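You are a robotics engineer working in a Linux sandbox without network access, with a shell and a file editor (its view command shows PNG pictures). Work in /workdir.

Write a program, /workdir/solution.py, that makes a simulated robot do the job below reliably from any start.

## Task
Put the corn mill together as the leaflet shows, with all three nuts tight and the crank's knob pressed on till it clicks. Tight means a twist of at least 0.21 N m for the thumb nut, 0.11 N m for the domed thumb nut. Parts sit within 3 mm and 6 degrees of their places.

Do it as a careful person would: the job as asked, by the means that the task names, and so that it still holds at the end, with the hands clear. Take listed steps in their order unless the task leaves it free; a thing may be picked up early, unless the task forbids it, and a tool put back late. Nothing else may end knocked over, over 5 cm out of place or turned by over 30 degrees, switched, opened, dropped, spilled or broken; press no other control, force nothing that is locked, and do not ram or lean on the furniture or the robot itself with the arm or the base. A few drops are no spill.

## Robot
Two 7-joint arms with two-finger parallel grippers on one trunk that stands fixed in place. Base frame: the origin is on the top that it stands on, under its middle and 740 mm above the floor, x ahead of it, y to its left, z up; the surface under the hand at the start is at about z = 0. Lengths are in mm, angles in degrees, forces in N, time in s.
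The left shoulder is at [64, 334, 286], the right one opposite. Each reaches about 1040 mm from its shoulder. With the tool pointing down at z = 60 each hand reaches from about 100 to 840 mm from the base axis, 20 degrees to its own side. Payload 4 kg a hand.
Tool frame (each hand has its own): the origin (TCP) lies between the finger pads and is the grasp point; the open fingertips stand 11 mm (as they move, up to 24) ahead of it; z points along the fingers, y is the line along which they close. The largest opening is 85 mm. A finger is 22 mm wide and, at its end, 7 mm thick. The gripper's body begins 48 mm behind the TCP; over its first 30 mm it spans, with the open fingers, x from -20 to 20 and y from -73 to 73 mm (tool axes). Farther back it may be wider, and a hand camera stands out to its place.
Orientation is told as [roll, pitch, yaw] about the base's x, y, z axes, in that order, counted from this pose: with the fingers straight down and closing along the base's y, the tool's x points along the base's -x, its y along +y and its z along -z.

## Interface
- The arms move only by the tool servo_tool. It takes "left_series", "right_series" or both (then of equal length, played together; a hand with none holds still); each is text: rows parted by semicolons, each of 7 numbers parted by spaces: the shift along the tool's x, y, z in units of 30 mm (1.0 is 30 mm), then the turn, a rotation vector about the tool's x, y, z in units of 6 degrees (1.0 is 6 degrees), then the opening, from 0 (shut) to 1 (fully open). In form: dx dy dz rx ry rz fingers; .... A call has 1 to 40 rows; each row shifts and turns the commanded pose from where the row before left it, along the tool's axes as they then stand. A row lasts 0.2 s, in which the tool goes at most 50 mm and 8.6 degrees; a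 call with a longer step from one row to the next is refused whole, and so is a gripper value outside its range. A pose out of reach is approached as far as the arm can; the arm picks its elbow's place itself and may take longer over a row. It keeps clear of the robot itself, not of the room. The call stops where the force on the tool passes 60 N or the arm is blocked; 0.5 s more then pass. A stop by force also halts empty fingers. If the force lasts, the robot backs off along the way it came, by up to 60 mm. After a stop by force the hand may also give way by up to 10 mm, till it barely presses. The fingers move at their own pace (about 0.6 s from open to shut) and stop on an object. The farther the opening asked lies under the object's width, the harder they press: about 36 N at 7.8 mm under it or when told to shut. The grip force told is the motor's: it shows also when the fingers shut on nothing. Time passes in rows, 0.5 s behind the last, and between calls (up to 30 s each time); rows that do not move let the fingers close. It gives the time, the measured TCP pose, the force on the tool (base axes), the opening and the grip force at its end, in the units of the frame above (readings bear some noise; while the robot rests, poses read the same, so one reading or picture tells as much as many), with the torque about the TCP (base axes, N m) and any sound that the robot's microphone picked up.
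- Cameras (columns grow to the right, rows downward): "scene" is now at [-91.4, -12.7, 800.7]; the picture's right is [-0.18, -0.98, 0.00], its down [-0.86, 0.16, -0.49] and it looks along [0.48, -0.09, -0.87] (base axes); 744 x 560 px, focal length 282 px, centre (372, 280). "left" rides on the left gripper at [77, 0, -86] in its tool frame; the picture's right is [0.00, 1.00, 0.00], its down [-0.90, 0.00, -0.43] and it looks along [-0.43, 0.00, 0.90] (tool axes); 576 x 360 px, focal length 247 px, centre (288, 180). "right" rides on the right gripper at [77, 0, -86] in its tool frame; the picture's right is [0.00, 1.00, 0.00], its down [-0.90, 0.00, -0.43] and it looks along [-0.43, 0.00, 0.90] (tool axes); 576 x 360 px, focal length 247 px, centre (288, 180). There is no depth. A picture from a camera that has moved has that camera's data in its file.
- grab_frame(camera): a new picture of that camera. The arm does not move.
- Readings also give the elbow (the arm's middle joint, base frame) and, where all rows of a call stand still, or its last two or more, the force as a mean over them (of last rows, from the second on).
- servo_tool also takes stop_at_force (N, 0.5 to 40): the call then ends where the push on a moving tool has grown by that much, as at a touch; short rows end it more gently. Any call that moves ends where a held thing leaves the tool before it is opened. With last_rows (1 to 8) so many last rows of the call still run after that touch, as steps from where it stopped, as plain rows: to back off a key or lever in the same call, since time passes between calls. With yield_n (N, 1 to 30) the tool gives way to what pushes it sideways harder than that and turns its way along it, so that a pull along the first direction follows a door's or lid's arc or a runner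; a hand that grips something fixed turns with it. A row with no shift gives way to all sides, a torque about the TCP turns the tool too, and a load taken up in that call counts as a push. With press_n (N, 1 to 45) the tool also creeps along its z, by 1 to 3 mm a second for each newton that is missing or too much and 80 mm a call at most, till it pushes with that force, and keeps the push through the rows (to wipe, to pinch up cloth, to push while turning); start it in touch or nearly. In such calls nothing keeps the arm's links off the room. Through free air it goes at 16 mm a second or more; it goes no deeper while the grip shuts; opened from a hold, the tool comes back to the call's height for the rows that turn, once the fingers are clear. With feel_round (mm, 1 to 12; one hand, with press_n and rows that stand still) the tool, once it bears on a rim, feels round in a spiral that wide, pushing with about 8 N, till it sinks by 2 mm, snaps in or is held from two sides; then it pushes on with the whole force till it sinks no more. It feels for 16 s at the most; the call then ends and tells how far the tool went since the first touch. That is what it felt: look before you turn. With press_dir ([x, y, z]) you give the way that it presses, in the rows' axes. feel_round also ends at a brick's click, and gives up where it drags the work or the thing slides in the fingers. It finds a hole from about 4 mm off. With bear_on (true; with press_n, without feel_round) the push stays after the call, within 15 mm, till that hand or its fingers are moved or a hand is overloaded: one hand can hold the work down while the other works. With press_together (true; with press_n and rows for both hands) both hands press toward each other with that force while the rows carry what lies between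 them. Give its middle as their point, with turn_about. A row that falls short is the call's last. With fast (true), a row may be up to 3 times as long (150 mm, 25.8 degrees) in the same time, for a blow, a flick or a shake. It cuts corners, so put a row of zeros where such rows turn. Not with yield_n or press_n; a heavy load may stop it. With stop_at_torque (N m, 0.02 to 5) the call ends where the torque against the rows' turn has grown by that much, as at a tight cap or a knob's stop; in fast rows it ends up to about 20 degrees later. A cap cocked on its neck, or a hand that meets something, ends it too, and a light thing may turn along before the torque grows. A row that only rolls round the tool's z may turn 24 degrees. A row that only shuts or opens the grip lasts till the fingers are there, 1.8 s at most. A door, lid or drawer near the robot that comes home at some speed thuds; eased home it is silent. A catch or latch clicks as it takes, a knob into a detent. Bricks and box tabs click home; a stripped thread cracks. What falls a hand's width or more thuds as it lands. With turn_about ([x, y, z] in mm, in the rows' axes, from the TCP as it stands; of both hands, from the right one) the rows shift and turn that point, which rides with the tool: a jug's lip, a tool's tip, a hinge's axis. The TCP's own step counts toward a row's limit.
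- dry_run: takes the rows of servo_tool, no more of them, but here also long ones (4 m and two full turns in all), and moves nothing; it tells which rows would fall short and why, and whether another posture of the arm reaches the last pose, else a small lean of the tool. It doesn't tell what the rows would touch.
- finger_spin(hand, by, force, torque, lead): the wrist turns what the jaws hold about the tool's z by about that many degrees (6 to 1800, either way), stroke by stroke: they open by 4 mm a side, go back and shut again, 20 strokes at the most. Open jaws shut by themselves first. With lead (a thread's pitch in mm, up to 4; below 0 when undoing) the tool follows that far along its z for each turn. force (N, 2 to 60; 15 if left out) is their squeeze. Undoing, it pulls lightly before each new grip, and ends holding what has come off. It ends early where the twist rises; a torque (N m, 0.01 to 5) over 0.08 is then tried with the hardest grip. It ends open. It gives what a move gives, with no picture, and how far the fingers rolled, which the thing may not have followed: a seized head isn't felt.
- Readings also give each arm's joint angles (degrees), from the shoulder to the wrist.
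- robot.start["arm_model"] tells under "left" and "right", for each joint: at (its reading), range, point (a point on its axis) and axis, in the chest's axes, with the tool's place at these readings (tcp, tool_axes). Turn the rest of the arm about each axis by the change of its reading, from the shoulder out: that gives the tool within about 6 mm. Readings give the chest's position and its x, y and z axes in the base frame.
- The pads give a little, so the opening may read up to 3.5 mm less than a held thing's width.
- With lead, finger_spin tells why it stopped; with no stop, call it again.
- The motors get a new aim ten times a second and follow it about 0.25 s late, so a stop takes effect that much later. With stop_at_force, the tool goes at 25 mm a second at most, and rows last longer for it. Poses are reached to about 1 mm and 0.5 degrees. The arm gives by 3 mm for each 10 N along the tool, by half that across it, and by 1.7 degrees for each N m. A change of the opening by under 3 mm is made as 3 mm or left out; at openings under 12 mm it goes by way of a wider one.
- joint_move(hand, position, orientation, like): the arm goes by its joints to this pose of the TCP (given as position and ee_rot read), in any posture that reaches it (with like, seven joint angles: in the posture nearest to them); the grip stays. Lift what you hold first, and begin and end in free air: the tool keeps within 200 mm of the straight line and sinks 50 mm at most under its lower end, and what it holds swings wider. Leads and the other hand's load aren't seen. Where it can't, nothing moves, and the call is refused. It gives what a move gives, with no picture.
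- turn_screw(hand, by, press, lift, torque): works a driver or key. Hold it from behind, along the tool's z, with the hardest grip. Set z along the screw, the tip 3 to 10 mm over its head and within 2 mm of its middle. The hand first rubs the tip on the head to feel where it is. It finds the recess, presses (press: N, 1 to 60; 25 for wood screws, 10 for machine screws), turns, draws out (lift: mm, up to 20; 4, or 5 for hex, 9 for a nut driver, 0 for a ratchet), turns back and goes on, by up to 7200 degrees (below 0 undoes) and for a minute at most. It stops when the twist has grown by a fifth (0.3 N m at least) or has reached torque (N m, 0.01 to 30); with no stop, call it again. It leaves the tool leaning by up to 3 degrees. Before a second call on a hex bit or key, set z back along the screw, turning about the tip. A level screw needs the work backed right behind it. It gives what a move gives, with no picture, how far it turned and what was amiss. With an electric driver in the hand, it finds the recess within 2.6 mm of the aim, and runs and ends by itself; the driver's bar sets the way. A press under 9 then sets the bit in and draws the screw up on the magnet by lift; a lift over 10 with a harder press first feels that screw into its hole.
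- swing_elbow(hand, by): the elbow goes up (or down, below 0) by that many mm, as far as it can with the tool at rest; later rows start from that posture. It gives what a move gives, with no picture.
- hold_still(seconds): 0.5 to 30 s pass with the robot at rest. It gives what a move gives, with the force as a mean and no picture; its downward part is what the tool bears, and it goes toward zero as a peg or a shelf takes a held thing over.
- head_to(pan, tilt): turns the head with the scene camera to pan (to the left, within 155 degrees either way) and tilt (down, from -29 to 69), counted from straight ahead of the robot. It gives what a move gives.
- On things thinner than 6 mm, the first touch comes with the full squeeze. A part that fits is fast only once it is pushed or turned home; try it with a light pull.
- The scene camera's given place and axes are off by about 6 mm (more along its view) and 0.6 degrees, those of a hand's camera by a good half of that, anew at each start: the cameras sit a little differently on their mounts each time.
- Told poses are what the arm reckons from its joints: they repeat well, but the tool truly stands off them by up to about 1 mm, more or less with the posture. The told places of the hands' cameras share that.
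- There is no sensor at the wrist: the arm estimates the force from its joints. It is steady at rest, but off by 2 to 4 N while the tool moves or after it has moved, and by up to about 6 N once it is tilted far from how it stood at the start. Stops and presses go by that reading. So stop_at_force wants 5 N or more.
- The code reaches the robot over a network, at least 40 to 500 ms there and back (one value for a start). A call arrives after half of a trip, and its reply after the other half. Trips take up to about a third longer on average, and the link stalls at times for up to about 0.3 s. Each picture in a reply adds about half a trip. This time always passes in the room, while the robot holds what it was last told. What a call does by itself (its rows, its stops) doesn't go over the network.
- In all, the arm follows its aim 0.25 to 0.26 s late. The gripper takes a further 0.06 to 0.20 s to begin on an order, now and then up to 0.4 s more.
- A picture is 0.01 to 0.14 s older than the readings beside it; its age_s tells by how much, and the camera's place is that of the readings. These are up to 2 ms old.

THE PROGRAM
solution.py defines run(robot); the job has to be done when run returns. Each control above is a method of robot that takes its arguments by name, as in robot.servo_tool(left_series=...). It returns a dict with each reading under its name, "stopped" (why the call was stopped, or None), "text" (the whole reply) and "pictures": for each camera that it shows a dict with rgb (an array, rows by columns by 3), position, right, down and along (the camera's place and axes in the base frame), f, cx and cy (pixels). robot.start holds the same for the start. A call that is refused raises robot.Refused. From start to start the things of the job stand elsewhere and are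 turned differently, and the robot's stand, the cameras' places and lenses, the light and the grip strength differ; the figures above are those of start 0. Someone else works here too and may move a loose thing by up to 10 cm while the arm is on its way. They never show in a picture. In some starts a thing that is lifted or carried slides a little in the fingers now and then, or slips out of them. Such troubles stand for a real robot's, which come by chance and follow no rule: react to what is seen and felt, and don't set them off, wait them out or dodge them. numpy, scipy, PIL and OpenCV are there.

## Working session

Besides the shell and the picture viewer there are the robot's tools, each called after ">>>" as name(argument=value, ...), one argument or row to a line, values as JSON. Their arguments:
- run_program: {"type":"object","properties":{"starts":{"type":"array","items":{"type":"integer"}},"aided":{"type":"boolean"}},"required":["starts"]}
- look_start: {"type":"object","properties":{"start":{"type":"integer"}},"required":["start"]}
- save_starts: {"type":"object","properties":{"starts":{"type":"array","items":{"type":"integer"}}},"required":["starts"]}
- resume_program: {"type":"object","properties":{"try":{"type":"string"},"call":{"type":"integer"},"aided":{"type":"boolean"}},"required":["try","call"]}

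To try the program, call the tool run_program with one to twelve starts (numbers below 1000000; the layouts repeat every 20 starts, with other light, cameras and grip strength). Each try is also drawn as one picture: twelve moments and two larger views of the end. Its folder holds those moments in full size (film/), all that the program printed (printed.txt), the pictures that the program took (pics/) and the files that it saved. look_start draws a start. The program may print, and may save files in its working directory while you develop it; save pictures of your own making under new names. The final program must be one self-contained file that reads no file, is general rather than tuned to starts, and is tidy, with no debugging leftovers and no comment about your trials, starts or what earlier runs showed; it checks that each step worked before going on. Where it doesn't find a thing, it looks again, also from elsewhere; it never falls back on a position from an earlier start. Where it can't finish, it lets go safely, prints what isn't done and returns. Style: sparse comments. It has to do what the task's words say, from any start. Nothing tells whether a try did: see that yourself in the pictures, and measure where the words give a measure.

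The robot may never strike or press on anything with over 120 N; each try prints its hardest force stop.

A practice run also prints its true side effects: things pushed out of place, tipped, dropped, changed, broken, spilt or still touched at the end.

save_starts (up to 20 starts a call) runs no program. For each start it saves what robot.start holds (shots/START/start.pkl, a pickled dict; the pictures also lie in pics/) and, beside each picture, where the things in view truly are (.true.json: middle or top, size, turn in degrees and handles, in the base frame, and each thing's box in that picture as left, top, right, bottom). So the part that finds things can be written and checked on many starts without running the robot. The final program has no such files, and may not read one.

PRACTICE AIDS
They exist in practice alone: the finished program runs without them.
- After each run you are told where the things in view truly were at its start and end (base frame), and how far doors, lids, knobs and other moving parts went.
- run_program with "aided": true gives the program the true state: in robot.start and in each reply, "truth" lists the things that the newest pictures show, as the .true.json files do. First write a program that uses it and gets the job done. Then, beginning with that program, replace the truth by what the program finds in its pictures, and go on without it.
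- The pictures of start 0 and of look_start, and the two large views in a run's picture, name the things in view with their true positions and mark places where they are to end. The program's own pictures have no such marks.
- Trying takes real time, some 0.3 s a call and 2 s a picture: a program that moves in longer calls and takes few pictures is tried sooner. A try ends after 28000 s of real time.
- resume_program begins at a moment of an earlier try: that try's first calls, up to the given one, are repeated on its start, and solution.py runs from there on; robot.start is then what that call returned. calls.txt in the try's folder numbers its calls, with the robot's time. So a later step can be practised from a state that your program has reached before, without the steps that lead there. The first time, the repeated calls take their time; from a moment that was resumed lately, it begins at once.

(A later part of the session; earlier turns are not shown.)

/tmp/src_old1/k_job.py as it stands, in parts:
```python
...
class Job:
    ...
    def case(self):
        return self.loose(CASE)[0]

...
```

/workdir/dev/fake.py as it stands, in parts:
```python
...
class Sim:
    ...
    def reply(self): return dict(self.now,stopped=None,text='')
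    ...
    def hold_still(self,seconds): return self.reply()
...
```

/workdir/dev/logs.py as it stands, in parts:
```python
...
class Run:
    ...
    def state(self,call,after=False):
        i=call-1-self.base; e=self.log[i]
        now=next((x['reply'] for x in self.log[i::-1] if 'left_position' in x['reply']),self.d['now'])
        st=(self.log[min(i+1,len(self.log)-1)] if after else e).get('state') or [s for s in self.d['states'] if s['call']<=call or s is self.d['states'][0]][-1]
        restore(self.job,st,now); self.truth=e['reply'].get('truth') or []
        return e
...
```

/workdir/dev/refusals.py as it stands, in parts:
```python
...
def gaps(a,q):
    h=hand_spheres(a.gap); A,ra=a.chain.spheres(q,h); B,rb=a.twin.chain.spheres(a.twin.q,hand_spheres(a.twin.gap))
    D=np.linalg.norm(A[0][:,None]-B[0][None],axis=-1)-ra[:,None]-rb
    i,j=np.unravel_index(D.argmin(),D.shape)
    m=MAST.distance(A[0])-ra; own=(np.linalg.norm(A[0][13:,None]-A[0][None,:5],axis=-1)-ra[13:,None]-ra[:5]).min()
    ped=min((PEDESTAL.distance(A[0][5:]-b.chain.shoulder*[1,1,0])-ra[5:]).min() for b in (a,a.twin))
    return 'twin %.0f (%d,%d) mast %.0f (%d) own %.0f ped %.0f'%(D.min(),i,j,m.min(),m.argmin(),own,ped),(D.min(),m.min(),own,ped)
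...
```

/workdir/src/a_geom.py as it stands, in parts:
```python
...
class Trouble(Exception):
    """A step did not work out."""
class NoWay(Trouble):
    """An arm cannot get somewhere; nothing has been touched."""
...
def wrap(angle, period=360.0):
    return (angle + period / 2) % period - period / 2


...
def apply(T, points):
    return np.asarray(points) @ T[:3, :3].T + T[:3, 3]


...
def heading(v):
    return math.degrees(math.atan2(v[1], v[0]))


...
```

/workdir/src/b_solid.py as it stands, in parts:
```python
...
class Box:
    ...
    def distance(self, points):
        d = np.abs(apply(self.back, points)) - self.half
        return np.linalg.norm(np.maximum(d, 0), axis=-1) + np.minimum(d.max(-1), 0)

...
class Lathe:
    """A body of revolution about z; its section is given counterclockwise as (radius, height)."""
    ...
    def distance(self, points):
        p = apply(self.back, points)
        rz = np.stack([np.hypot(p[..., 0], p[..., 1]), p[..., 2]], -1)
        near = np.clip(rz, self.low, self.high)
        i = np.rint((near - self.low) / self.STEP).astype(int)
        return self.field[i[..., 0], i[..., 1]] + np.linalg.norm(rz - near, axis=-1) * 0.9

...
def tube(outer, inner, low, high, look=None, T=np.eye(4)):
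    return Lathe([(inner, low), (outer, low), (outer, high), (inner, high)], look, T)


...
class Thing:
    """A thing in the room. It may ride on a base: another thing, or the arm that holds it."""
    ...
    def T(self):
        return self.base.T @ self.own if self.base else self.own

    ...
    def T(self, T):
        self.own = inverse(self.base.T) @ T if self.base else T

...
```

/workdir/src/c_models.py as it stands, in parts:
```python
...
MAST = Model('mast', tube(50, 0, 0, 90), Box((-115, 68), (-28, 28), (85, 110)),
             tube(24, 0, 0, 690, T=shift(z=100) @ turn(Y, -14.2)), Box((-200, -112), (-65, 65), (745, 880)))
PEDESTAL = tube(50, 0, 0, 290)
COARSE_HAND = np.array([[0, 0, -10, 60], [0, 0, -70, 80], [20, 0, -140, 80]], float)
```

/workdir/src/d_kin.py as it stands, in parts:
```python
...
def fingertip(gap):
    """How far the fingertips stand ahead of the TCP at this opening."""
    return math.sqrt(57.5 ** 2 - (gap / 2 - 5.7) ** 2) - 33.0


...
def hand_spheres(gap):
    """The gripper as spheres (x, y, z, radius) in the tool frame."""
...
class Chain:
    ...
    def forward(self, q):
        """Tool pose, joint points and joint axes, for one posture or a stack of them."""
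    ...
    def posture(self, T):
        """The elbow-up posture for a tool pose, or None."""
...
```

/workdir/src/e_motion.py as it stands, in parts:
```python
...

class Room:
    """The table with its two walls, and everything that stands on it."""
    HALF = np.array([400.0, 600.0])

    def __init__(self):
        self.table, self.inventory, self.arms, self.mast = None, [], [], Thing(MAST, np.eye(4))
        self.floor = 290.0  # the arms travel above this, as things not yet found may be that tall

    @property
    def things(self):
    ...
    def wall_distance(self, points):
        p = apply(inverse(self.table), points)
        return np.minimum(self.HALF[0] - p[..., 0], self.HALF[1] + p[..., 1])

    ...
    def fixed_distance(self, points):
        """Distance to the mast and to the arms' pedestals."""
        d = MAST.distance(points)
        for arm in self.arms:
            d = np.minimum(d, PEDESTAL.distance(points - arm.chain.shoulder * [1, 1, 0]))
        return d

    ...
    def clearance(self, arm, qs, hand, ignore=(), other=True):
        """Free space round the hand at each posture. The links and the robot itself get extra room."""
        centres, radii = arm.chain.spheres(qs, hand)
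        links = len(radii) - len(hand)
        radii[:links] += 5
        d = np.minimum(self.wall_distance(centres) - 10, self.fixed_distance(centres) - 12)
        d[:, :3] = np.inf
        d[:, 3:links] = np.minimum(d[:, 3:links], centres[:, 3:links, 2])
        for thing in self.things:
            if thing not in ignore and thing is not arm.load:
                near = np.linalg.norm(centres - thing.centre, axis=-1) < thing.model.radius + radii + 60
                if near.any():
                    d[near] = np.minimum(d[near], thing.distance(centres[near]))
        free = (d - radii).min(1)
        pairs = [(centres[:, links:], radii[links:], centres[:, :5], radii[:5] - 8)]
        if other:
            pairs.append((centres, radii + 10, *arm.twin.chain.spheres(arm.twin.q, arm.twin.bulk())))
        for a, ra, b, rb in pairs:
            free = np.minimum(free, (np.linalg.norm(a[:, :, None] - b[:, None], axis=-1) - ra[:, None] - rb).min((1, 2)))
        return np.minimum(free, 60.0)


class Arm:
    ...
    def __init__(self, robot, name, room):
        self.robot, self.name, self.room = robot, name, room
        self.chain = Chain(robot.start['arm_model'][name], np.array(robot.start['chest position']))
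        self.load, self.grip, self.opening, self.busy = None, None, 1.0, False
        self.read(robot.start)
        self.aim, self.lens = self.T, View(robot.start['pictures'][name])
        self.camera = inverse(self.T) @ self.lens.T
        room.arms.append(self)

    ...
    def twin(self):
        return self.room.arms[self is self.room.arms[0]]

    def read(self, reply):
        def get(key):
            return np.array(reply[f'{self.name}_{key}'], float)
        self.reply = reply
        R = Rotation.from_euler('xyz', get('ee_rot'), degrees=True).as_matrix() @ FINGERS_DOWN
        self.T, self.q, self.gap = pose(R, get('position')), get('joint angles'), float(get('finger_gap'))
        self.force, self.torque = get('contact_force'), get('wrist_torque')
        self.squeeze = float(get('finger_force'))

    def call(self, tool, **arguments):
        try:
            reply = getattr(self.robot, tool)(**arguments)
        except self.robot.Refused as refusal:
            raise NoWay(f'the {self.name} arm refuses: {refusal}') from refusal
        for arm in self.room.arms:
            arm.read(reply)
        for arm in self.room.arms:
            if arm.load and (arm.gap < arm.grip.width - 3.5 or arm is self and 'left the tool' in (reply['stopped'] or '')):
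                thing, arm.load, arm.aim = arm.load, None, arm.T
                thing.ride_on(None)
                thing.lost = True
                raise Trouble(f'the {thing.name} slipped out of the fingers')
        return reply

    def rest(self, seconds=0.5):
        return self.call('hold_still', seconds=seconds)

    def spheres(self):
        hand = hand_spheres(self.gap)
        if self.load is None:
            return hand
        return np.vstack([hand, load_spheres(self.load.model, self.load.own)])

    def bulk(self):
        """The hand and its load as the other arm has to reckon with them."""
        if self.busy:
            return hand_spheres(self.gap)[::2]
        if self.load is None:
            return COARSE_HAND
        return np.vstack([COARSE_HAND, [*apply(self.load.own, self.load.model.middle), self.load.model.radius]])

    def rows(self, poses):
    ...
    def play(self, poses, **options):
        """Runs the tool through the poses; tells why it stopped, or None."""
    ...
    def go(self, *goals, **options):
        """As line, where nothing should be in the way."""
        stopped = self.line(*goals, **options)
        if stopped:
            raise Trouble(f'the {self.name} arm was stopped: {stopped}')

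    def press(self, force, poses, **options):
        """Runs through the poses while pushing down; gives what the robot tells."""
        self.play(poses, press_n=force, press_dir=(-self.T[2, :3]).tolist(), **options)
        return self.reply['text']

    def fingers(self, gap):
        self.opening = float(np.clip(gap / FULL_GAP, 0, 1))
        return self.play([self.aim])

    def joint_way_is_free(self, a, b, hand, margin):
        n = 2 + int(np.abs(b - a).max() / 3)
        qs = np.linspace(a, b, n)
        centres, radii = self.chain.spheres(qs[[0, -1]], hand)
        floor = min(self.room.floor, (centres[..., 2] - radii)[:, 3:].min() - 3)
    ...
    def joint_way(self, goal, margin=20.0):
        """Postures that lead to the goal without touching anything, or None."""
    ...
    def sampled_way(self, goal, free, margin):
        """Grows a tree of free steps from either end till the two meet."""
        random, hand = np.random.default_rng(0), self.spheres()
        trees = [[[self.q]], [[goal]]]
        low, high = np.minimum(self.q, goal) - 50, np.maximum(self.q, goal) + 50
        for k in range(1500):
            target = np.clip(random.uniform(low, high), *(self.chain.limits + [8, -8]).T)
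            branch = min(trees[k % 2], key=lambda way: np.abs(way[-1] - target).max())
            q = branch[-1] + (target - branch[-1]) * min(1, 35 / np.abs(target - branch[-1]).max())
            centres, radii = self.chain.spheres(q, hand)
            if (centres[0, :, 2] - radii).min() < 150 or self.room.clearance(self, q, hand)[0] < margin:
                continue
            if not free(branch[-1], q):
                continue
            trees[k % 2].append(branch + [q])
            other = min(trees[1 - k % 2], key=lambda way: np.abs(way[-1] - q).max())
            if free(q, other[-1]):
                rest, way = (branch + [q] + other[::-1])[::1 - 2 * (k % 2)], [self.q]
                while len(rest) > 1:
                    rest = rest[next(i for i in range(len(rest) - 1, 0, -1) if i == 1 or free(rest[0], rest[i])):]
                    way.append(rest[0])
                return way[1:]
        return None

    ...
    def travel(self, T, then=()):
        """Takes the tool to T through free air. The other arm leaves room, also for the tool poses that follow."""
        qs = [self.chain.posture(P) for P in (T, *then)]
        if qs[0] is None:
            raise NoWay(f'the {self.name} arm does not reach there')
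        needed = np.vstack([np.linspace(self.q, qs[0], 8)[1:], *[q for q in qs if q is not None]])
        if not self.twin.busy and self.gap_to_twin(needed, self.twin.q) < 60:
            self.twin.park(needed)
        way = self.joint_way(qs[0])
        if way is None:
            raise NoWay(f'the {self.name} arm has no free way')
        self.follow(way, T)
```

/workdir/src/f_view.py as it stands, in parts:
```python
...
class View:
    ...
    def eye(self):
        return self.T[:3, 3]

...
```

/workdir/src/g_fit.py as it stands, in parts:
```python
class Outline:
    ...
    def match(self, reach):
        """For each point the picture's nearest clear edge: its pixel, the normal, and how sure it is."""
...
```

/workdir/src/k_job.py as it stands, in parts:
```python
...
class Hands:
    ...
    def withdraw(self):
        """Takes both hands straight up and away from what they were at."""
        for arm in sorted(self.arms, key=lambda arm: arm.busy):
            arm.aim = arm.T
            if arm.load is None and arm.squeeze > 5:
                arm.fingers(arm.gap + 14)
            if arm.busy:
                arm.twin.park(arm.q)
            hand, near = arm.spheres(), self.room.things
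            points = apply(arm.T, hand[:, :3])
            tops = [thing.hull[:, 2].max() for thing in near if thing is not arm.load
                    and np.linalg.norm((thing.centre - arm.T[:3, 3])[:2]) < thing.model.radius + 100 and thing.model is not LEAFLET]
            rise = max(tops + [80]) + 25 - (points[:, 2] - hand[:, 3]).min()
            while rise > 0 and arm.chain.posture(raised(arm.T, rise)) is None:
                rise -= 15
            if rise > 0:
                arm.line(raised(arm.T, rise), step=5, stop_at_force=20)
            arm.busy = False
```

View /workdir/runs/014_start1/film.png

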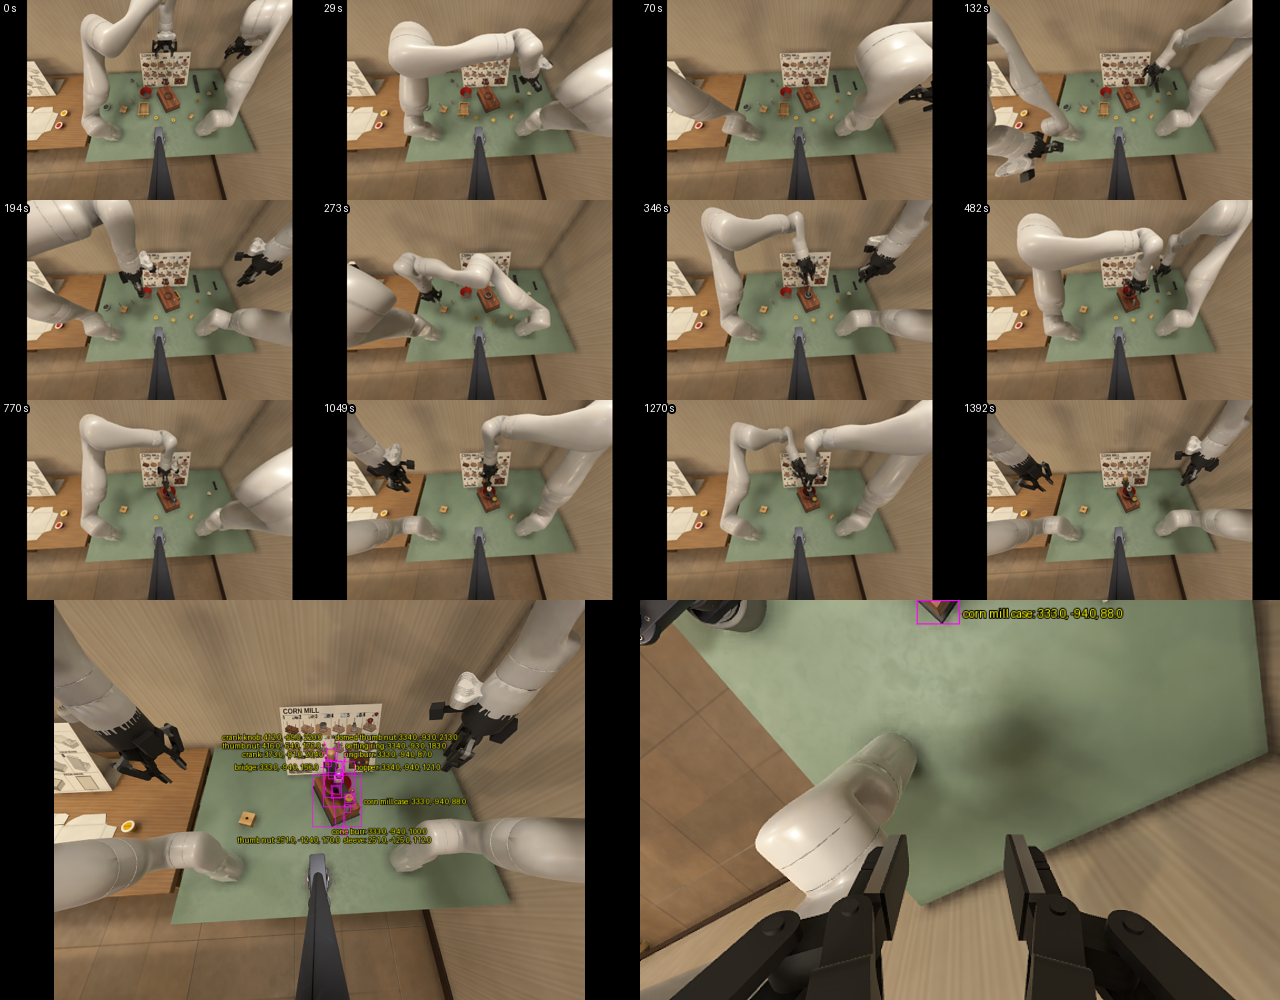

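```bash
cd /workdir; export OMP_NUM_THREADS=1 OPENBLAS_NUM_THREADS=1; cat dev/slides.py dev/data.py dev/tl.py dev/t_crank.py dev/inhand.py; cat > /tmp/f.py <<'E'
exec(open('/workdir/dev/logs.py').read())
for name in ('014_start0','014_start1','014_start3','014_start6','014_start7'):
    r=Run(name); s13=[s for s in r.d['states'] if s['step']==13][-1]['call']
    print('==',name)
    last=None
    for i,e in enumerate(r.log):
        if i<s13-6: continue
        rep=e['reply']; t={x['name']:x for x in rep.get('truth') or []}
        if e['tool']=='finger_spin':
            h=e['args']['hand']; print(i+1,'spin',h,rep[h+'_finger_gap'],rep[h+'_ee_rot'],rep[h+'_position'],rep.get('fingers rolled'),rep['stopped'],'before',[x['reply'][h+'_ee_rot'] for x in r.log[i-1::-1] if h+'_ee_rot' in x['reply']][0])
        if e['tool']=='grab_frame' and 'crank' in t and i<s13+130:
            c=t['crank']; print(i+1,{k:v for k,v in c.items() if k not in('box','name','size')}) if str(c.get('turn'))+str(c.get('middle'))!=last else 0
            last=str(c.get('turn'))+str(c.get('middle'))
    del r
E
python /tmp/f.py | cut -c1-250
```

```text
"""True pose of held things in the tool frame, call by call; prints changes."""
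exec(open('/workdir/dev/logs.py').read())
INV={v:k for k,v in NAMES.items()}
def tname(m): return next((k for k,v in NAMES.items() if globals()[v] is m),None)
def true_of(R,th):
    c=[t for t in R.truth if t['name']==tname(th.model)]
    return min(c,key=lambda t:np.linalg.norm(np.array(t['centre'])-th.centre),default=None)
def box_centre(th): return apply(th.T,(th.model.hull.min(0)+th.model.hull.max(0))/2)
if __name__=='__main__':
  for name in sys.argv[1:]:
    R=Run(name); last={}
    for c in range(R.base+1,R.base+len(R.log)):
        e=R.state(c,True)
        for a in R.job.arms:
            if not a.load: last.pop(a.name,None); continue
            t=true_of(R,a.load)
            if t is None: continue
            p=apply(inverse(a.T),t['centre']); err=p-apply(inverse(a.T),box_centre(a.load)); dt=t['tilt']-min(angle_between(a.load.T[:3,2],Z),angle_between(a.load.T[:3,2],-Z))
            l=last.get(a.name)
            if l is not None and l[0] is a.load.model and (np.linalg.norm(p-l[1])>2.2 or np.linalg.norm(err-l[2])>2.2 or abs(dt-l[3])>4) and np.linalg.norm(a.force)<5:
                print(name,c,e['tool'][:6],a.load.name,'grip',a.grip.tilt,'moved',(p-l[1]).round(1),'err',err.round(1),'tilt err %.0f'%dt)
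            last[a.name]=(a.load.model,p,err,dt)
exec(open('/workdir/dev/lib.py').read())
NAMES={'corn mill case':'CASE','meal drawer':'DRAWER','ring burr':'RING_BURR','spindle':'SPINDLE','cone burr':'CONE_BURR','hopper':'HOPPER','sleeve':'SLEEVE','bridge':'BRIDGE','brass bush':'BUSH','thumb nut':'THUMB_NUT','setting ring':'SETTING_RING','crank':'CRANK','domed thumb nut':'DOMED_NUT','crank knob':'KNOB','leaflet':'LEAFLET'}
def true_pose(t):
    n=t['name']; c=np.array(t['centre'],float)
    T=shift(c[0],c[1],0)@turn(Z,t['yaw'])
    if n=='spindle': T=raised(T,8)
    if n=='crank': T=T@shift(-40)
    if n=='crank knob': T=shift(*c)@turn(Z,t['yaw'])@turn(Y,-t['tilt'])@shift(z=-22.5)
    return T
class Fake: pass
NOM=shift(77,0,-86)@turn(Y,-25.5)@turn(Z,90)
def load_run(name):
    d=pickle.load(open(f'/workdir/runs/{name}/log.pkl','rb'))
    r=Fake(); r.start=d['start']; room=Room(d['table']); arms=[Arm(r,n,room) for n in ('left','right')]
    views=[]; truth={}
    for e in [dict(truth=d['start'].get('truth'))]+d['log']:
        for t in e['truth'] or []:
            if t['name'] in NAMES: truth.setdefault((t['name'],round(t['centre'][0]),round(t['centre'][1])),t)
    for e in d['log']:
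        for i,a in enumerate(arms):
            a.q=e['q'][i]; a.gap=e['gap'][i] if isinstance(e.get('gap'),list) else 85.3
        arm={'left':arms[0],'right':arms[1]}.get(e['hand'])
        if arm: arm.T=e['T']; arm.camera=NOM
        v=room.view(e['pic'],arm); v.told=v.T; v.tag=e.get('tag',''); v.tool=e['T']; v.hand=e['hand']; views.append(v)
    things=[]
    for t in truth.values():
        if any(o.t['name']==t['name'] and np.linalg.norm(np.array(o.t['centre'])-t['centre'])<10 for o in things): continue
        th=Thing(globals()[NAMES[t['name']]],true_pose(t)); th.t=t; things.append(th)
        if t['name']=='spindle':
            h=Thing(HOLDER,raised(th.T,-8)); h.t=dict(t,name='holder'); things.append(h)
    return room,views,things
def overlay(view,outlines,box=None,size=480,gamma=.75):
    px=np.vstack([o.pixels() for o in outlines]) if outlines else np.array([[0,0],view.size])
    lo,hi=(px.min(0)-8,px.max(0)+8) if box is None else map(np.array,box)
    c=(lo+hi)/2; k=size/(hi-lo).max(); sg=-1 if view.T[2,1]>0 else 1
    M=np.array([[sg*k,0,size/2-sg*k*c[0]],[0,sg*k,size/2-sg*k*c[1]]])
    im=cv2.warpAffine((255*(view.rgb/255)**gamma).astype('u1'),M,(size,size),flags=cv2.INTER_CUBIC)
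    for o in outlines:
        for p in o.pixels()@M[:,:2].T+M[:,2]: cv2.circle(im,tuple(np.rint(p*16).astype(int)),16,(0,255,255),-1,cv2.LINE_AA,4)
    return im
def label(im,t): cv2.putText(im,t,(3,14),0,.45,(255,255,0)); return im
sys.path.insert(0,'/workdir/dev'); from grid import tile
def seek_o(o,R=8,step=1.):
    g=np.array([(x,y,0) for x in np.arange(-R,R+.1,step) for y in np.arange(-R,R+.1,step)])
    s=o.rough_scores(o.thing.T,g); o.thing.T=shift(*g[s.argmax()])@o.thing.T
def load_cal(run):
    room,views,things=load_run(run)
    for a in room.arms:
        vs=[v for v in views if v.arm is a]
        if vs: calibrate(a,vs[:2])
        for v in vs: v.T=v.tool@a.camera
    return room,views,things
exec(open('/workdir/dev/logs.py').read())
R=Run(sys.argv[1]); a,b=int(sys.argv[2]),int(sys.argv[3]); names=sys.argv[4:]; last=None
for i,e in enumerate(R.log):
    if a<=i+1+R.base<=b:
        s=' '.join('%s%s y%d t%d %s'%(t['name'][:9],[int(x) for x in t['centre']],t['yaw'],t['tilt'],[int(x) for x in t['foot_top_z']]) for t in e['reply'].get('truth') or [] if any(t['name']==n.replace('_',' ') for n in names))
        if s!=last and s: print(i+1+R.base,e['tool'][:6],s)
        last=s or last
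exec(open('/workdir/dev/slides.py').read().split("if __name__")[0])
ims=[]
for name,calls in (('014_start1',(393,426,445,464)),('014_start7',(450,487,520,538)),('014_start0',(463,514,563,583))):
    R=Run(name)
    for c in calls:
        v=R.at(c,True); cr=R.thing('crank'); t=true_of(R,cr); case=R.job.case
        cr.base=case; cr.own=shift(z=190)@turn(Z,t['yaw']-heading(case.T[:,0]))@shift(12)@turn(Y,t['tilt'])@shift(-12)
        o=Outline(v,cr,R.room.things)
        px=v.project(cr.hull); ims.append(label(overlay(v,[o] if len(o.edges) else [],(px.min(0)-8,px.max(0)+8),size=400),'%s %d %.2f sh %.2f'%(name[4:],c,o.score(),o.share)))
tile(ims,4)
exec(open('/workdir/dev/slides.py').read().split("if __name__")[0])
import collections
rows=collections.defaultdict(list)
for name in sys.argv[1:]:
    R=Run(name); cur={}
    for c in range(R.base+1,R.base+len(R.log)):
        e=R.state(c,False)
        for a in R.job.arms:
            t=true_of(R,a.load) if a.load else None
            if not a.load or np.linalg.norm(a.force)>4.5 and a.name in cur:
                if a.name in cur:
                    m,P,owns=cur.pop(a.name)
                    if len(P)>4:
                        p=np.median(P,0); p=np.mean([q for q in P if np.linalg.norm(q-p)<1.8] or [p],0)
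                        mid=(m.hull.min(0)+m.hull.max(0))/2
                        rows[m.name].append([p-apply(o,mid) for o in (owns[0],owns[-1])])
                continue
            m,P,owns=cur.setdefault(a.name,(a.load.model,[],[]))
            owns.append(a.load.own)
            if t is not None: P.append(apply(inverse(a.T),t['centre']))
for k,v in rows.items():
    v=np.array(v); print('%-12s'%k,len(v),'grasp mean',v[:,0].mean(0),'sd',v[:,0].std(0),'| last mean',v[:,1].mean(0),'sd',v[:,1].std(0),'| x',v[:,0,0].round(1),v[:,1,0].round(1))
== 014_start0
463 {'centre': [318.0, -98.0, 203.0], 'yaw': 161.0, 'tilt': 7, 'foot_top_z': [181.0, 225.0]}
528 spin right 36.5 [-10.9, 4.2, 77.1] [351.3, -107.8, 236.1] 790.0 None before [-0.4, 12.5, 147.2]
530 spin right 0.0 [2.5, 10.8, 162.4] [350.4, -107.3, 248.6] 321.0 the grip shut on nothing before [-10.9, 4.2, 77.1]
532 spin right 0.0 [2.5, 10.8, 162.4] [350.4, -107.3, 248.6] 0.0 the grip shut on nothing before [2.5, 10.8, 162.4]
534 spin right 0.0 [2.5, 10.8, 162.4] [350.4, -107.3, 248.6] 0.0 the jaws are shut, and hold nothing before [2.5, 10.8, 162.4]
536 spin right 0.0 [2.5, 10.8, 162.4] [350.4, -107.3, 248.6] 0.0 the jaws are shut, and hold nothing before [2.5, 10.8, 162.4]
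538 spin right 0.0 [2.5, 10.8, 162.4] [350.4, -107.3, 248.6] 0.0 the jaws are shut, and hold nothing before [2.5, 10.8, 162.4]
557 spin right 37.5 [0.5, -0.1, 57.7] [356.7, -111.0, 233.8] 810.0 None before [-0.1, 0.1, 148.1]
559 spin right 37.3 [-0.9, -0.5, -138.0] [356.9, -110.4, 233.4] 251.0 the twist at the wrist rose to the torque asked for before [0.5, -0.1, 57.7]
== 014_start1
393 {'centre': [372.0, -80.0, 203.0], 'yaw': 20.0, 'tilt': 7, 'foot_top_z': [181.0, 225.0]}
437 spin right 37.6 [-0.4, 0.4, 55.8] [333.2, -92.7, 234.4] 820.0 None before [0.1, 0.4, 155.7]
439 spin right 37.6 [0.3, 0.3, 65.5] [332.4, -93.2, 232.5] 890.0 None before [-0.4, 0.4, 55.8]
441 spin right 37.2 [-0.5, -0.5, -174.2] [333.7, -93.1, 230.9] 457.0 the twist at the wrist rose to the torque asked for before [0.3, 0.3, 65.5]
== 014_start3
410 {'centre': [425.0, -41.0, 203.0], 'yaw': -93.0, 'tilt': 8, 'foot_top_z': [180.0, 226.0]}
458 spin left 36.8 [-4.9, -9.6, -63.7] [429.1, 4.5, 228.6] 870.0 None before [0.0, 11.0, 86.6]
460 spin left 37.6 [-4.7, -9.8, -64.2] [428.8, 5.4, 226.8] 720.0 None before [-4.9, -9.6, -63.7]
462 spin left 37.6 [-1.3, 10.5, 79.6] [428.3, 5.1, 225.6] 553.0 the twist at the wrist rose to the torque asked for before [-4.7, -9.8, -64.2]
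== 014_start6
393 {'centre': [415.0, 31.0, 203.0], 'yaw': -92.0, 'tilt': 7, 'foot_top_z': [181.0, 225.0]}
447 spin left 37.9 [0.1, -1.0, -76.2] [415.2, 73.2, 234.0] 990.0 None before [0.3, 0.5, -165.8]
449 spin left 37.7 [-0.6, -1.5, -76.4] [416.1, 73.1, 233.0] 900.0 None before [0.1, -1.0, -76.2]
451 spin left 37.7 [-1.1, 0.5, 43.2] [417.3, 73.1, 233.4] 277.0 the twist at the wrist rose to the torque asked for before [-0.6, -1.5, -76.4]
== 014_start7
450 {'centre': [367.0, -86.0, 203.0], 'yaw': -43.0, 'tilt': 6, 'foot_top_z': [182.0, 224.0]}
498 spin left 37.8 [-0.6, -1.1, -84.0] [337.6, -59.6, 233.3] 940.0 None before [0.0, 0.6, 135.5]
516 spin left 38.1 [0.0, -0.2, 75.5] [337.6, -58.7, 234.5] 377.0 the twist at the wrist rose to the torque asked for before [-0.1, -0.1, 105.6]
```

```bash
cd /workdir; export OMP_NUM_THREADS=1 OPENBLAS_NUM_THREADS=1; cat > /tmp/f.py <<'E'
exec(open('/workdir/dev/logs.py').read())
for name in ('014_start0','014_start1','014_start3','014_start6','014_start7'):
    r=Run(name); s13=[s for s in r.d['states'] if s['step']==13][-1]['call']
    print('==',name)
    last=None; was=False
    for i,e in enumerate(r.log[:-1]):
        if i<s13-6 or i>s13+135: continue
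        rep=e['reply']; t={x['name']:x for x in rep.get('truth') or []}
        r.state(i+1,True)
        b=[a for a in r.job.arms if a.busy]
        if b and not was:
            a=b[0]; hub=r.job.case.T[:3,3]
            tip=apply(a.T,[0,0,fingertip(25)-6]); n=a.T[:3,1]
            # crank end lies in the fork's middle plane at 80 from the hub
            ys=np.arange(-180,180,.05); P=hub+80*np.c_[np.cos(np.radians(ys)),np.sin(np.radians(ys)),0*ys]+[0,0,190]
            ok=np.linalg.norm(P-tip,axis=1)<40; k=np.argmin(np.abs((P-tip)@n)+1e3*~ok)
            print(i+1,'fork',a.name,'yaw %.1f'%ys[k],'case yaw %.1f'%heading(r.job.case.T[:,0]),'hub',hub.round(1),'gap',a.gap,'axis z',a.T[:3,2].round(2))
        was=bool(b)
        if 'crank' in t:
            c=t['crank']; s=(c['centre'],c['yaw'],c['tilt'])
            if s!=last: print('  ',i+1,e['tool'][:6],'busy' if b else '',s)
            last=s
    del r
E
python /tmp/f.py | cut -c1-200
```

```text
== 014_start0
   459 servo_  ([319.0, -99.0, 206.0], 163.0, 1)
   460 servo_  ([318.0, -98.0, 203.0], 161.0, 7)
517 fork left yaw 162.6 case yaw 162.8 hub [ 356.4 -109.8    0. ] gap 25.1 axis z [ 0.67 -0.21 -0.71]
   525 servo_ busy ([318.0, -99.0, 203.0], 163.0, 7)
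   528 finger busy ([317.0, -97.0, 203.0], 161.0, 8)
   530 finger busy ([317.0, -98.0, 203.0], 162.0, 8)
549 fork left yaw 162.3 case yaw 163.1 hub [ 358.4 -110.8    0. ] gap 25.1 axis z [ 0.67 -0.22 -0.71]
   557 finger busy ([318.0, -97.0, 204.0], 161.0, 5)
   559 finger busy ([318.0, -97.0, 205.0], 161.0, 2)
   564 servo_ busy ([318.0, -97.0, 205.0], 160.0, 2)
   587 servo_  ([318.0, -97.0, 204.0], 161.0, 5)
   588 servo_  ([317.0, -97.0, 203.0], 161.0, 6)
   589 servo_  ([317.0, -97.0, 202.0], 162.0, 8)
   590 servo_  ([316.0, -98.0, 202.0], 162.0, 8)
   591 servo_  ([316.0, -97.0, 201.0], 162.0, 9)
   592 servo_  ([318.0, -97.0, 204.0], 162.0, 4)
== 014_start1
   389 servo_  ([371.0, -80.0, 206.0], 20.0, 0)
   390 servo_  ([372.0, -80.0, 203.0], 20.0, 7)
429 fork left yaw 19.2 case yaw 20.3 hub [333.8 -93.7   0. ] gap 24.9 axis z [-0.58 -0.4  -0.71]
   437 finger busy ([372.0, -81.0, 203.0], 17.0, 7)
   439 finger busy ([371.0, -81.0, 204.0], 17.0, 6)
   441 finger busy ([372.0, -81.0, 205.0], 18.0, 2)
   444 servo_ busy ([372.0, -81.0, 205.0], 18.0, 3)
   446 servo_ busy ([372.0, -81.0, 205.0], 17.0, 3)
   468 servo_  ([372.0, -81.0, 204.0], 17.0, 4)
   469 servo_  ([373.0, -81.0, 203.0], 17.0, 6)
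   470 servo_  ([373.0, -81.0, 202.0], 16.0, 7)
   471 servo_  ([374.0, -81.0, 202.0], 17.0, 8)
   472 servo_  ([374.0, -80.0, 201.0], 18.0, 9)
   473 servo_  ([373.0, -81.0, 204.0], 17.0, 4)
== 014_start3
   406 servo_  ([425.0, -39.0, 206.0], -93.0, 0)
   407 servo_  ([425.0, -41.0, 203.0], -93.0, 8)
449 fork right yaw -93.4 case yaw -93.0 hub [427.3   1.4   0. ] gap 24.8 axis z [ 0.05  0.95 -0.31]
   455 servo_ busy ([425.0, -40.0, 203.0], -93.0, 6)
   456 servo_ busy ([427.0, -41.0, 203.0], -94.0, 8)
   458 finger busy ([425.0, -41.0, 203.0], -95.0, 7)
   460 finger busy ([425.0, -40.0, 203.0], -95.0, 6)
   462 finger busy ([425.0, -40.0, 205.0], -95.0, 2)
   467 servo_ busy ([424.0, -40.0, 205.0], -95.0, 2)
   489 servo_  ([424.0, -40.0, 204.0], -95.0, 5)
   490 servo_  ([424.0, -42.0, 202.0], -95.0, 7)
   491 servo_  ([422.0, -42.0, 201.0], -99.0, 9)
   492 servo_  ([423.0, -42.0, 201.0], -97.0, 9)
   493 servo_  ([425.0, -42.0, 203.0], -94.0, 5)
   494 servo_  ([425.0, -41.0, 204.0], -94.0, 4)
   496 joint_  ([421.0, -40.0, 204.0], -99.0, 4)
   502 joint_  ([412.0, -38.0, 204.0], -113.0, 4)
== 014_start6
   389 servo_  ([416.0, 32.0, 206.0], -91.0, 0)
   390 servo_  ([415.0, 31.0, 203.0], -92.0, 7)
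413 fork right yaw -92.6 case yaw -91.3 hub [416.   71.8   0. ] gap 25.2 axis z [ 0.03  0.71 -0.71]
438 fork right yaw -91.7 case yaw -91.3 hub [416.   71.8   0. ] gap 25.2 axis z [ 0.02  0.71 -0.71]
   447 finger busy ([414.0, 31.0, 203.0], -93.0, 7)
   449 finger busy ([414.0, 32.0, 204.0], -93.0, 5)
   451 finger busy ([414.0, 32.0, 205.0], -93.0, 2)
   456 servo_ busy ([414.0, 32.0, 205.0], -94.0, 3)
   479 servo_  ([414.0, 32.0, 205.0], -93.0, 3)
   480 servo_  ([414.0, 31.0, 203.0], -93.0, 6)
   481 servo_  ([414.0, 31.0, 202.0], -93.0, 8)
   482 servo_  ([413.0, 31.0, 202.0], -93.0, 8)
   483 servo_  ([413.0, 30.0, 203.0], -93.0, 6)
   484 servo_  ([413.0, 30.0, 202.0], -95.0, 6)
   485 servo_  ([412.0, 31.0, 204.0], -96.0, 4)
== 014_start7
   446 servo_  ([366.0, -87.0, 204.0], -44.0, 4)
   447 servo_  ([367.0, -86.0, 203.0], -43.0, 6)
490 fork right yaw -41.8 case yaw -44.4 hub [335.9 -59.6   0. ] gap 25.0 axis z [-0.52  0.48 -0.71]
   496 servo_ busy ([366.0, -87.0, 203.0], -42.0, 6)
   498 finger busy ([366.0, -87.0, 203.0], -44.0, 7)
   500 servo_ busy ([367.0, -86.0, 204.0], -42.0, 5)
508 fork right yaw -42.1 case yaw -44.3 hub [336.7 -59.1   0. ] gap 25.0 axis z [-0.52  0.47 -0.71]
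   516 finger busy ([366.0, -86.0, 205.0], -43.0, 2)
   519 servo_ busy ([366.0, -86.0, 205.0], -43.0, 3)
   521 servo_ busy ([366.0, -87.0, 205.0], -44.0, 3)
   542 servo_  ([366.0, -87.0, 204.0], -44.0, 4)
   543 servo_  ([368.0, -86.0, 203.0], -42.0, 7)
   544 servo_  ([366.0, -89.0, 202.0], -45.0, 8)
   545 servo_  ([351.0, -96.0, 204.0], -70.0, 3)
   546 servo_  ([349.0, -97.0, 204.0], -73.0, 3)
```

```bash
cd /workdir; export OMP_NUM_THREADS=1 OPENBLAS_NUM_THREADS=1; cat > /tmp/f.py <<'E'
exec(open('/workdir/dev/logs.py').read())
import re
rows=[]
for name in ('014_start0','014_start1','014_start2','014_start3','014_start6','014_start7'):
    r=Run(name); s0=r.d['states'][0]['call']; out=[]
    for l in open(r.dir+'/notes.txt'):
        m=re.match(r'\[(\d+) \d+s\] confirm case (\S+) (\S+) \[(.*)\]',l)
        if m and int(m[1])>s0 and int(m[1])<len(r.log)-1 and float(m[3])>=.15:
            c=int(m[1]); e=r.state(c,True); t=[t for t in r.truth if t['name']=='corn mill case']
            if t: out.append([c,float(m[2]),float(m[3]),*(r.job.case.T[:2,3]),*t[0]['centre'][:2],heading(r.job.case.T[:,0]),t[0]['yaw'],e['args']['camera']=='left'])
    out=np.array(out); 
    print(name,'truth range',out[:,5:7].min(0),out[:,5:7].max(0),'mean err',(out[:,3:5]-out[:,5:7]).mean(0))
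    for hand in 0,1:
        o=out[out[:,9]==hand]
        if len(o): print('   hand',hand,len(o),(o[:,3:5]-o[:,5:7]).mean(0),(o[:,3:5]-o[:,5:7]).std(0))
    e=out[:,3:5]-out[:,5:7]; e-=np.median(e,0)
    rows.append(np.c_[out[:,2],np.linalg.norm(e,axis=1),out[:,1],wrap(out[:,7]-np.median(out[:,7]))]); del r
rows=np.vstack(rows)
for lo,hi in((.15,.2),(.2,.25),(.25,.3),(.3,.4),(.4,.5),(.5,1.1)):
    s=rows[(rows[:,0]>=lo)&(rows[:,0]<hi)]; print(lo,len(s),'rms %.2f max %.2f'%(np.sqrt((s[:,1]**2).mean()),s[:,1].max()),'yaw sd %.2f'%s[:,3].std(),'min score',s[:,2].min())
E
python /tmp/f.py | cut -c1-200
```

```text
014_start0 truth range [ 357. -110.] [ 357. -110.] mean err [ 0.24 -0.55]
   hand 0 28 [ 0.58 -0.78] [0.78 0.72]
   hand 1 20 [-0.23 -0.23] [0.39 0.46]
014_start1 truth range [333. -94.] [334. -94.] mean err [0.47 0.19]
   hand 0 21 [ 0.64 -0.07] [0.23 0.26]
   hand 1 25 [0.32 0.41] [0.57 0.66]
014_start2 truth range [390. 110.] [390. 111.] mean err [-0.4  -0.17]
   hand 0 14 [0.24 0.19] [0.38 0.62]
   hand 1 13 [-1.08 -0.56] [0.28 1.41]
014_start3 truth range [428.   1.] [428.   1.] mean err [-0.74  0.04]
   hand 0 17 [-0.68  0.1 ] [0.27 0.41]
   hand 1 26 [-0.78 -0.  ] [0.36 0.38]
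014_start6 truth range [416.  72.] [416.  72.] mean err [-0.17  0.04]
   hand 0 16 [-0.09  0.1 ] [0.32 0.3 ]
   hand 1 30 [-0.22  0.01] [0.31 0.34]
014_start7 truth range [336. -59.] [336. -59.] mean err [ 0.4  -0.11]
   hand 0 22 [ 0.35 -0.  ] [0.58 0.51]
   hand 1 20 [ 0.45 -0.24] [0.24 0.34]
0.15 31 rms 0.92 max 1.63 yaw sd 0.18 min score 0.54
0.2 27 rms 0.68 max 1.48 yaw sd 0.09 min score 0.53
0.25 31 rms 0.89 max 2.04 yaw sd 0.11 min score 0.6
0.3 47 rms 0.71 max 2.10 yaw sd 0.15 min score 0.52
0.4 32 rms 0.76 max 2.15 yaw sd 0.11 min score 0.48
0.5 84 rms 0.85 max 2.29 yaw sd 0.11 min score 0.56
```

```bash
cd /workdir; cp -r src /tmp/src014; mkdir -p old; cp -r src old/src014; python - <<'E'
import re
def sub(f,a,b,n=1):
    s=open(f).read(); assert s.count(a)>=1,(f,a); assert n==0 or s.count(a)==n,(f,a,s.count(a)); open(f,'w').write(s.replace(a,b))
f='src/c_models.py'
sub(f,"""PEDESTAL = tube(50, 0, 0, 290)
""","""PEDESTAL = tube(50, 0, 0, 290)
SHOULDER = Lathe([(0, 0), (62, 0), (62, 210), (85, 230), (85, 420), (0, 420)])
""")
f='src/e_motion.py'
sub(f,'''class Room:
''','''def gaps(some, others):
    """The least gap between two sets of spheres (centres by posture, radii), for each posture."""
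    (a, ra), (b, rb) = some, others
    return (np.linalg.norm(a[:, :, None] - b[:, None], axis=-1) - ra[:, None] - rb).min((1, 2))


class Room:
''')
sub(f,'''        d = np.minimum(self.wall_distance(centres) - 10, self.fixed_distance(centres) - 12)
''','''        d = np.minimum.reduce([self.wall_distance(centres) - 10, self.fixed_distance(centres) - 12,
                               SHOULDER.distance(centres - arm.twin.foot)])
''')
sub(f,"points - arm.chain.shoulder * [1, 1, 0]","points - arm.foot")
sub(f,'''        free = (d - radii).min(1)
        pairs = [(centres[:, links:], radii[links:], centres[:, :5], radii[:5] - 8)]
        if other:
            pairs.append((centres, radii + 10, *arm.twin.chain.spheres(arm.twin.q, arm.twin.bulk())))
        for a, ra, b, rb in pairs:
            free = np.minimum(free, (np.linalg.norm(a[:, :, None] - b[:, None], axis=-1) - ra[:, None] - rb).min((1, 2)))
        return np.minimum(free, 60.0)
''','''        free = np.minimum((d - radii).min(1), gaps((centres[:, links:], radii[links:]), (centres[:, :5], radii[:5] - 8)))
        if other:
            free = np.minimum(free, gaps((centres, radii + 10), arm.twin.body(arm.twin.q)))
        return np.minimum(free, 60.0)
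''')
sub(f,'''        self.load, self.grip, self.opening, self.busy = None, None, 1.0, False
''','''        self.foot = self.chain.shoulder * [1, 1, 0]
        self.load, self.grip, self.opening, self.busy, self.setbacks = None, None, 1.0, False, []
''')
sub(f,'''        self.force, self.torque = get('contact_force'), get('wrist_torque')
        self.squeeze = float(get('finger_force'))
''','''        self.force, self.torque = get('contact_force'), get('wrist_torque')  # dev
        self.squeeze = float(get('finger_force'))
''')
sub(f,'''        except self.robot.Refused as refusal:
            raise NoWay(f'the {self.name} arm refuses: {refusal}') from refusal
        for arm in self.room.arms:
            arm.read(reply)
''','''        except self.robot.Refused as refusal:
            self.take_in(self.robot.hold_still(seconds=0.5))
            self.aim = self.T
            raise NoWay(f'the {self.name} arm refuses: {refusal}') from refusal
        return self.take_in(reply)

    def take_in(self, reply):
        self.room.sounds += str(reply.get('heard'))
        for arm in self.room.arms:
            arm.read(reply)
''')
sub(f,'''        self.table, self.inventory, self.arms, self.mast = None, [], [], Thing(MAST, np.eye(4))
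''','''        self.table, self.inventory, self.arms, self.mast, self.sounds = None, [], [], Thing(MAST, np.eye(4)), ''
''')
sub(f,'''    def rest(self, seconds=0.5):
        return self.call('hold_still', seconds=seconds)

''','')
sub(f,'''    def bulk(self):
        """The hand and its load as the other arm has to reckon with them."""
        if self.busy:
            return hand_spheres(self.gap)[::2]
        if self.load is None:
            return COARSE_HAND
        return np.vstack([COARSE_HAND, [*apply(self.load.own, self.load.model.middle), self.load.model.radius]])
''','''    def body(self, qs, hand=None):
        """The arm's moving parts and its load, as the other arm has to reckon with them."""
        if hand is None:
            hand = hand_spheres(self.gap)[::2] if self.busy else COARSE_HAND
        if self.load:
            hand = np.vstack([hand, [*apply(self.load.own, self.load.model.middle), self.load.model.radius]])
        centres, radii = self.chain.spheres(qs, hand)
        return centres[:, 1:], radii[1:]
''')
sub(f,'''        """Runs through the poses while pushing down; gives what the robot tells."""
        self.play(poses, press_n=force, press_dir=(-self.T[2, :3]).tolist(), **options)
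        return self.reply['text']
''','''        """Runs through the poses while pushing down."""
        self.play(poses, press_n=force, press_dir=(-self.T[2, :3]).tolist(), **options)
''')
sub(f,'''        low, high = np.minimum(self.q, goal) - 50, np.maximum(self.q, goal) + 50
        for k in range(1500):
''','''        spread = np.array([50, 40, 0, 40, 30, 30, 50])
        low, high = np.minimum(self.q, goal) - spread, np.maximum(self.q, goal) + spread
        low[1] = max(low[1], -25)
        for k in range(1500):
''')
sub(f,'''            if (centres[0, :, 2] - radii).min() < 150 or self.room.clearance(self, q, hand)[0] < margin:
                continue
            if not free(branch[-1], q):
                continue
''','''            if (centres[0, :, 2] - radii).min() < 150 or self.chain.forward(q)[0][2, 2] > -0.3:
                continue
            if self.room.clearance(self, q, hand)[0] < margin or not free(branch[-1], q):
                continue
''')
sub(f,'''                raise Trouble(f'the {self.name} arm was stopped: {stopped}')

    def gap_to_twin(self, qs, twin_q, hand=None):
        a, ra = self.chain.spheres(qs, self.bulk() if hand is None else hand)
        b, rb = self.twin.chain.spheres(twin_q, self.twin.bulk() if hand is None else hand)
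        return (np.linalg.norm(a[:, :, None] - b[:, None], axis=-1) - ra[:, None] - rb).min()

    def park(self, away_from=None):
        """Draws the arm in, turned so that it leaves room for these postures of the other arm."""
        goals = [np.r_[swing, self.PARK[1:6], np.clip(self.q[6], -120, 120)] for swing in range(-120, 121, 30)]

        def cost(goal):
            free = 100 if away_from is None else self.twin.gap_to_twin(away_from, goal)
            return max(100 - free, 0) + abs(goal[0]) / 10
''','''                raise Trouble(f'the {self.name} arm was stopped: {stopped}')
            if np.abs(self.q - via).max() > 25 and via is not way[-1]:
                raise NoWay(f'the {self.name} arm took another posture')

    def park(self, *twin_bodies):
        """Draws the arm in, turned so that it leaves room for the other arm in these postures."""
        goals = [np.r_[swing, self.PARK[1:6], np.clip(self.q[6], -120, 120)] for swing in range(-150, 151, 30)]

        def cost(goal):
            return sum(max(100 - gaps(body, self.body(goal)).min(), 0) for body in twin_bodies) + abs(goal[0]) / 10
''')
sub(f,'''        needed = np.vstack([np.linspace(self.q, qs[0], 8)[1:], *[q for q in qs if q is not None]])
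        if not self.twin.busy and self.gap_to_twin(needed, self.twin.q) < 60:
            self.twin.park(needed)
        way = self.joint_way(qs[0])
        if way is None:
''','''        twin, ends = self.twin, np.array([q for q in qs if q is not None])
        needed = self.body(np.vstack([np.linspace(self.q, qs[0], 8)[1:], ends]))
        if not twin.busy and gaps(needed, twin.body(twin.q)).min() < 60:
            twin.park(needed, self.body(ends))
        way = self.joint_way(qs[0])
        if way is None or gaps(self.body(ends, hand_spheres(self.gap)), twin.body(twin.q)).min() < 5:
''')
f='src/k_job.py'
sub(f,"arm.twin.park(arm.q)","arm.twin.park(arm.body(arm.q))")
E
grep -n "gap_to_twin\|bulk\|\.rest(" src/*.py dev/*.py | cut -c1-160; grep -n "heard" runs/014_start*/notes.txt | cut -c1-150
```

```text
src/i_plan.py:122:            gap = arm.twin.gap_to_twin(turning, arm.chain.posture(tool), hand[::2]) if cost < np.inf else 0
dev/run_aided.py:37:                job.arms[0].rest()
dev/run_aided.py:45:        job.arms[0].rest()
dev/run_dev.py:12:                job.arms[0].rest()
dev/run_dev.py:15:        job.arms[0].rest()
dev/run_scout.py:14:        job.arms[0].rest()
dev/run_side.py:25:        if a: a.rest()
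runs/014_start1/notes.txt:351:[472 1382s]    >> servo_tool heard: snap
runs/014_start6/notes.txt:302:[414 1096s]    >> joint_move heard: thud | stopped (left hand): the held thing left the tool; the commanded pose is now 
runs/014_start6/notes.txt:355:[481 1412s]    >> servo_tool heard: snap
runs/014_start7/notes.txt:272:[392 1228s]    >> joint_move heard: thud | stopped (right hand): the held thing left the tool; the commanded pose is now
```

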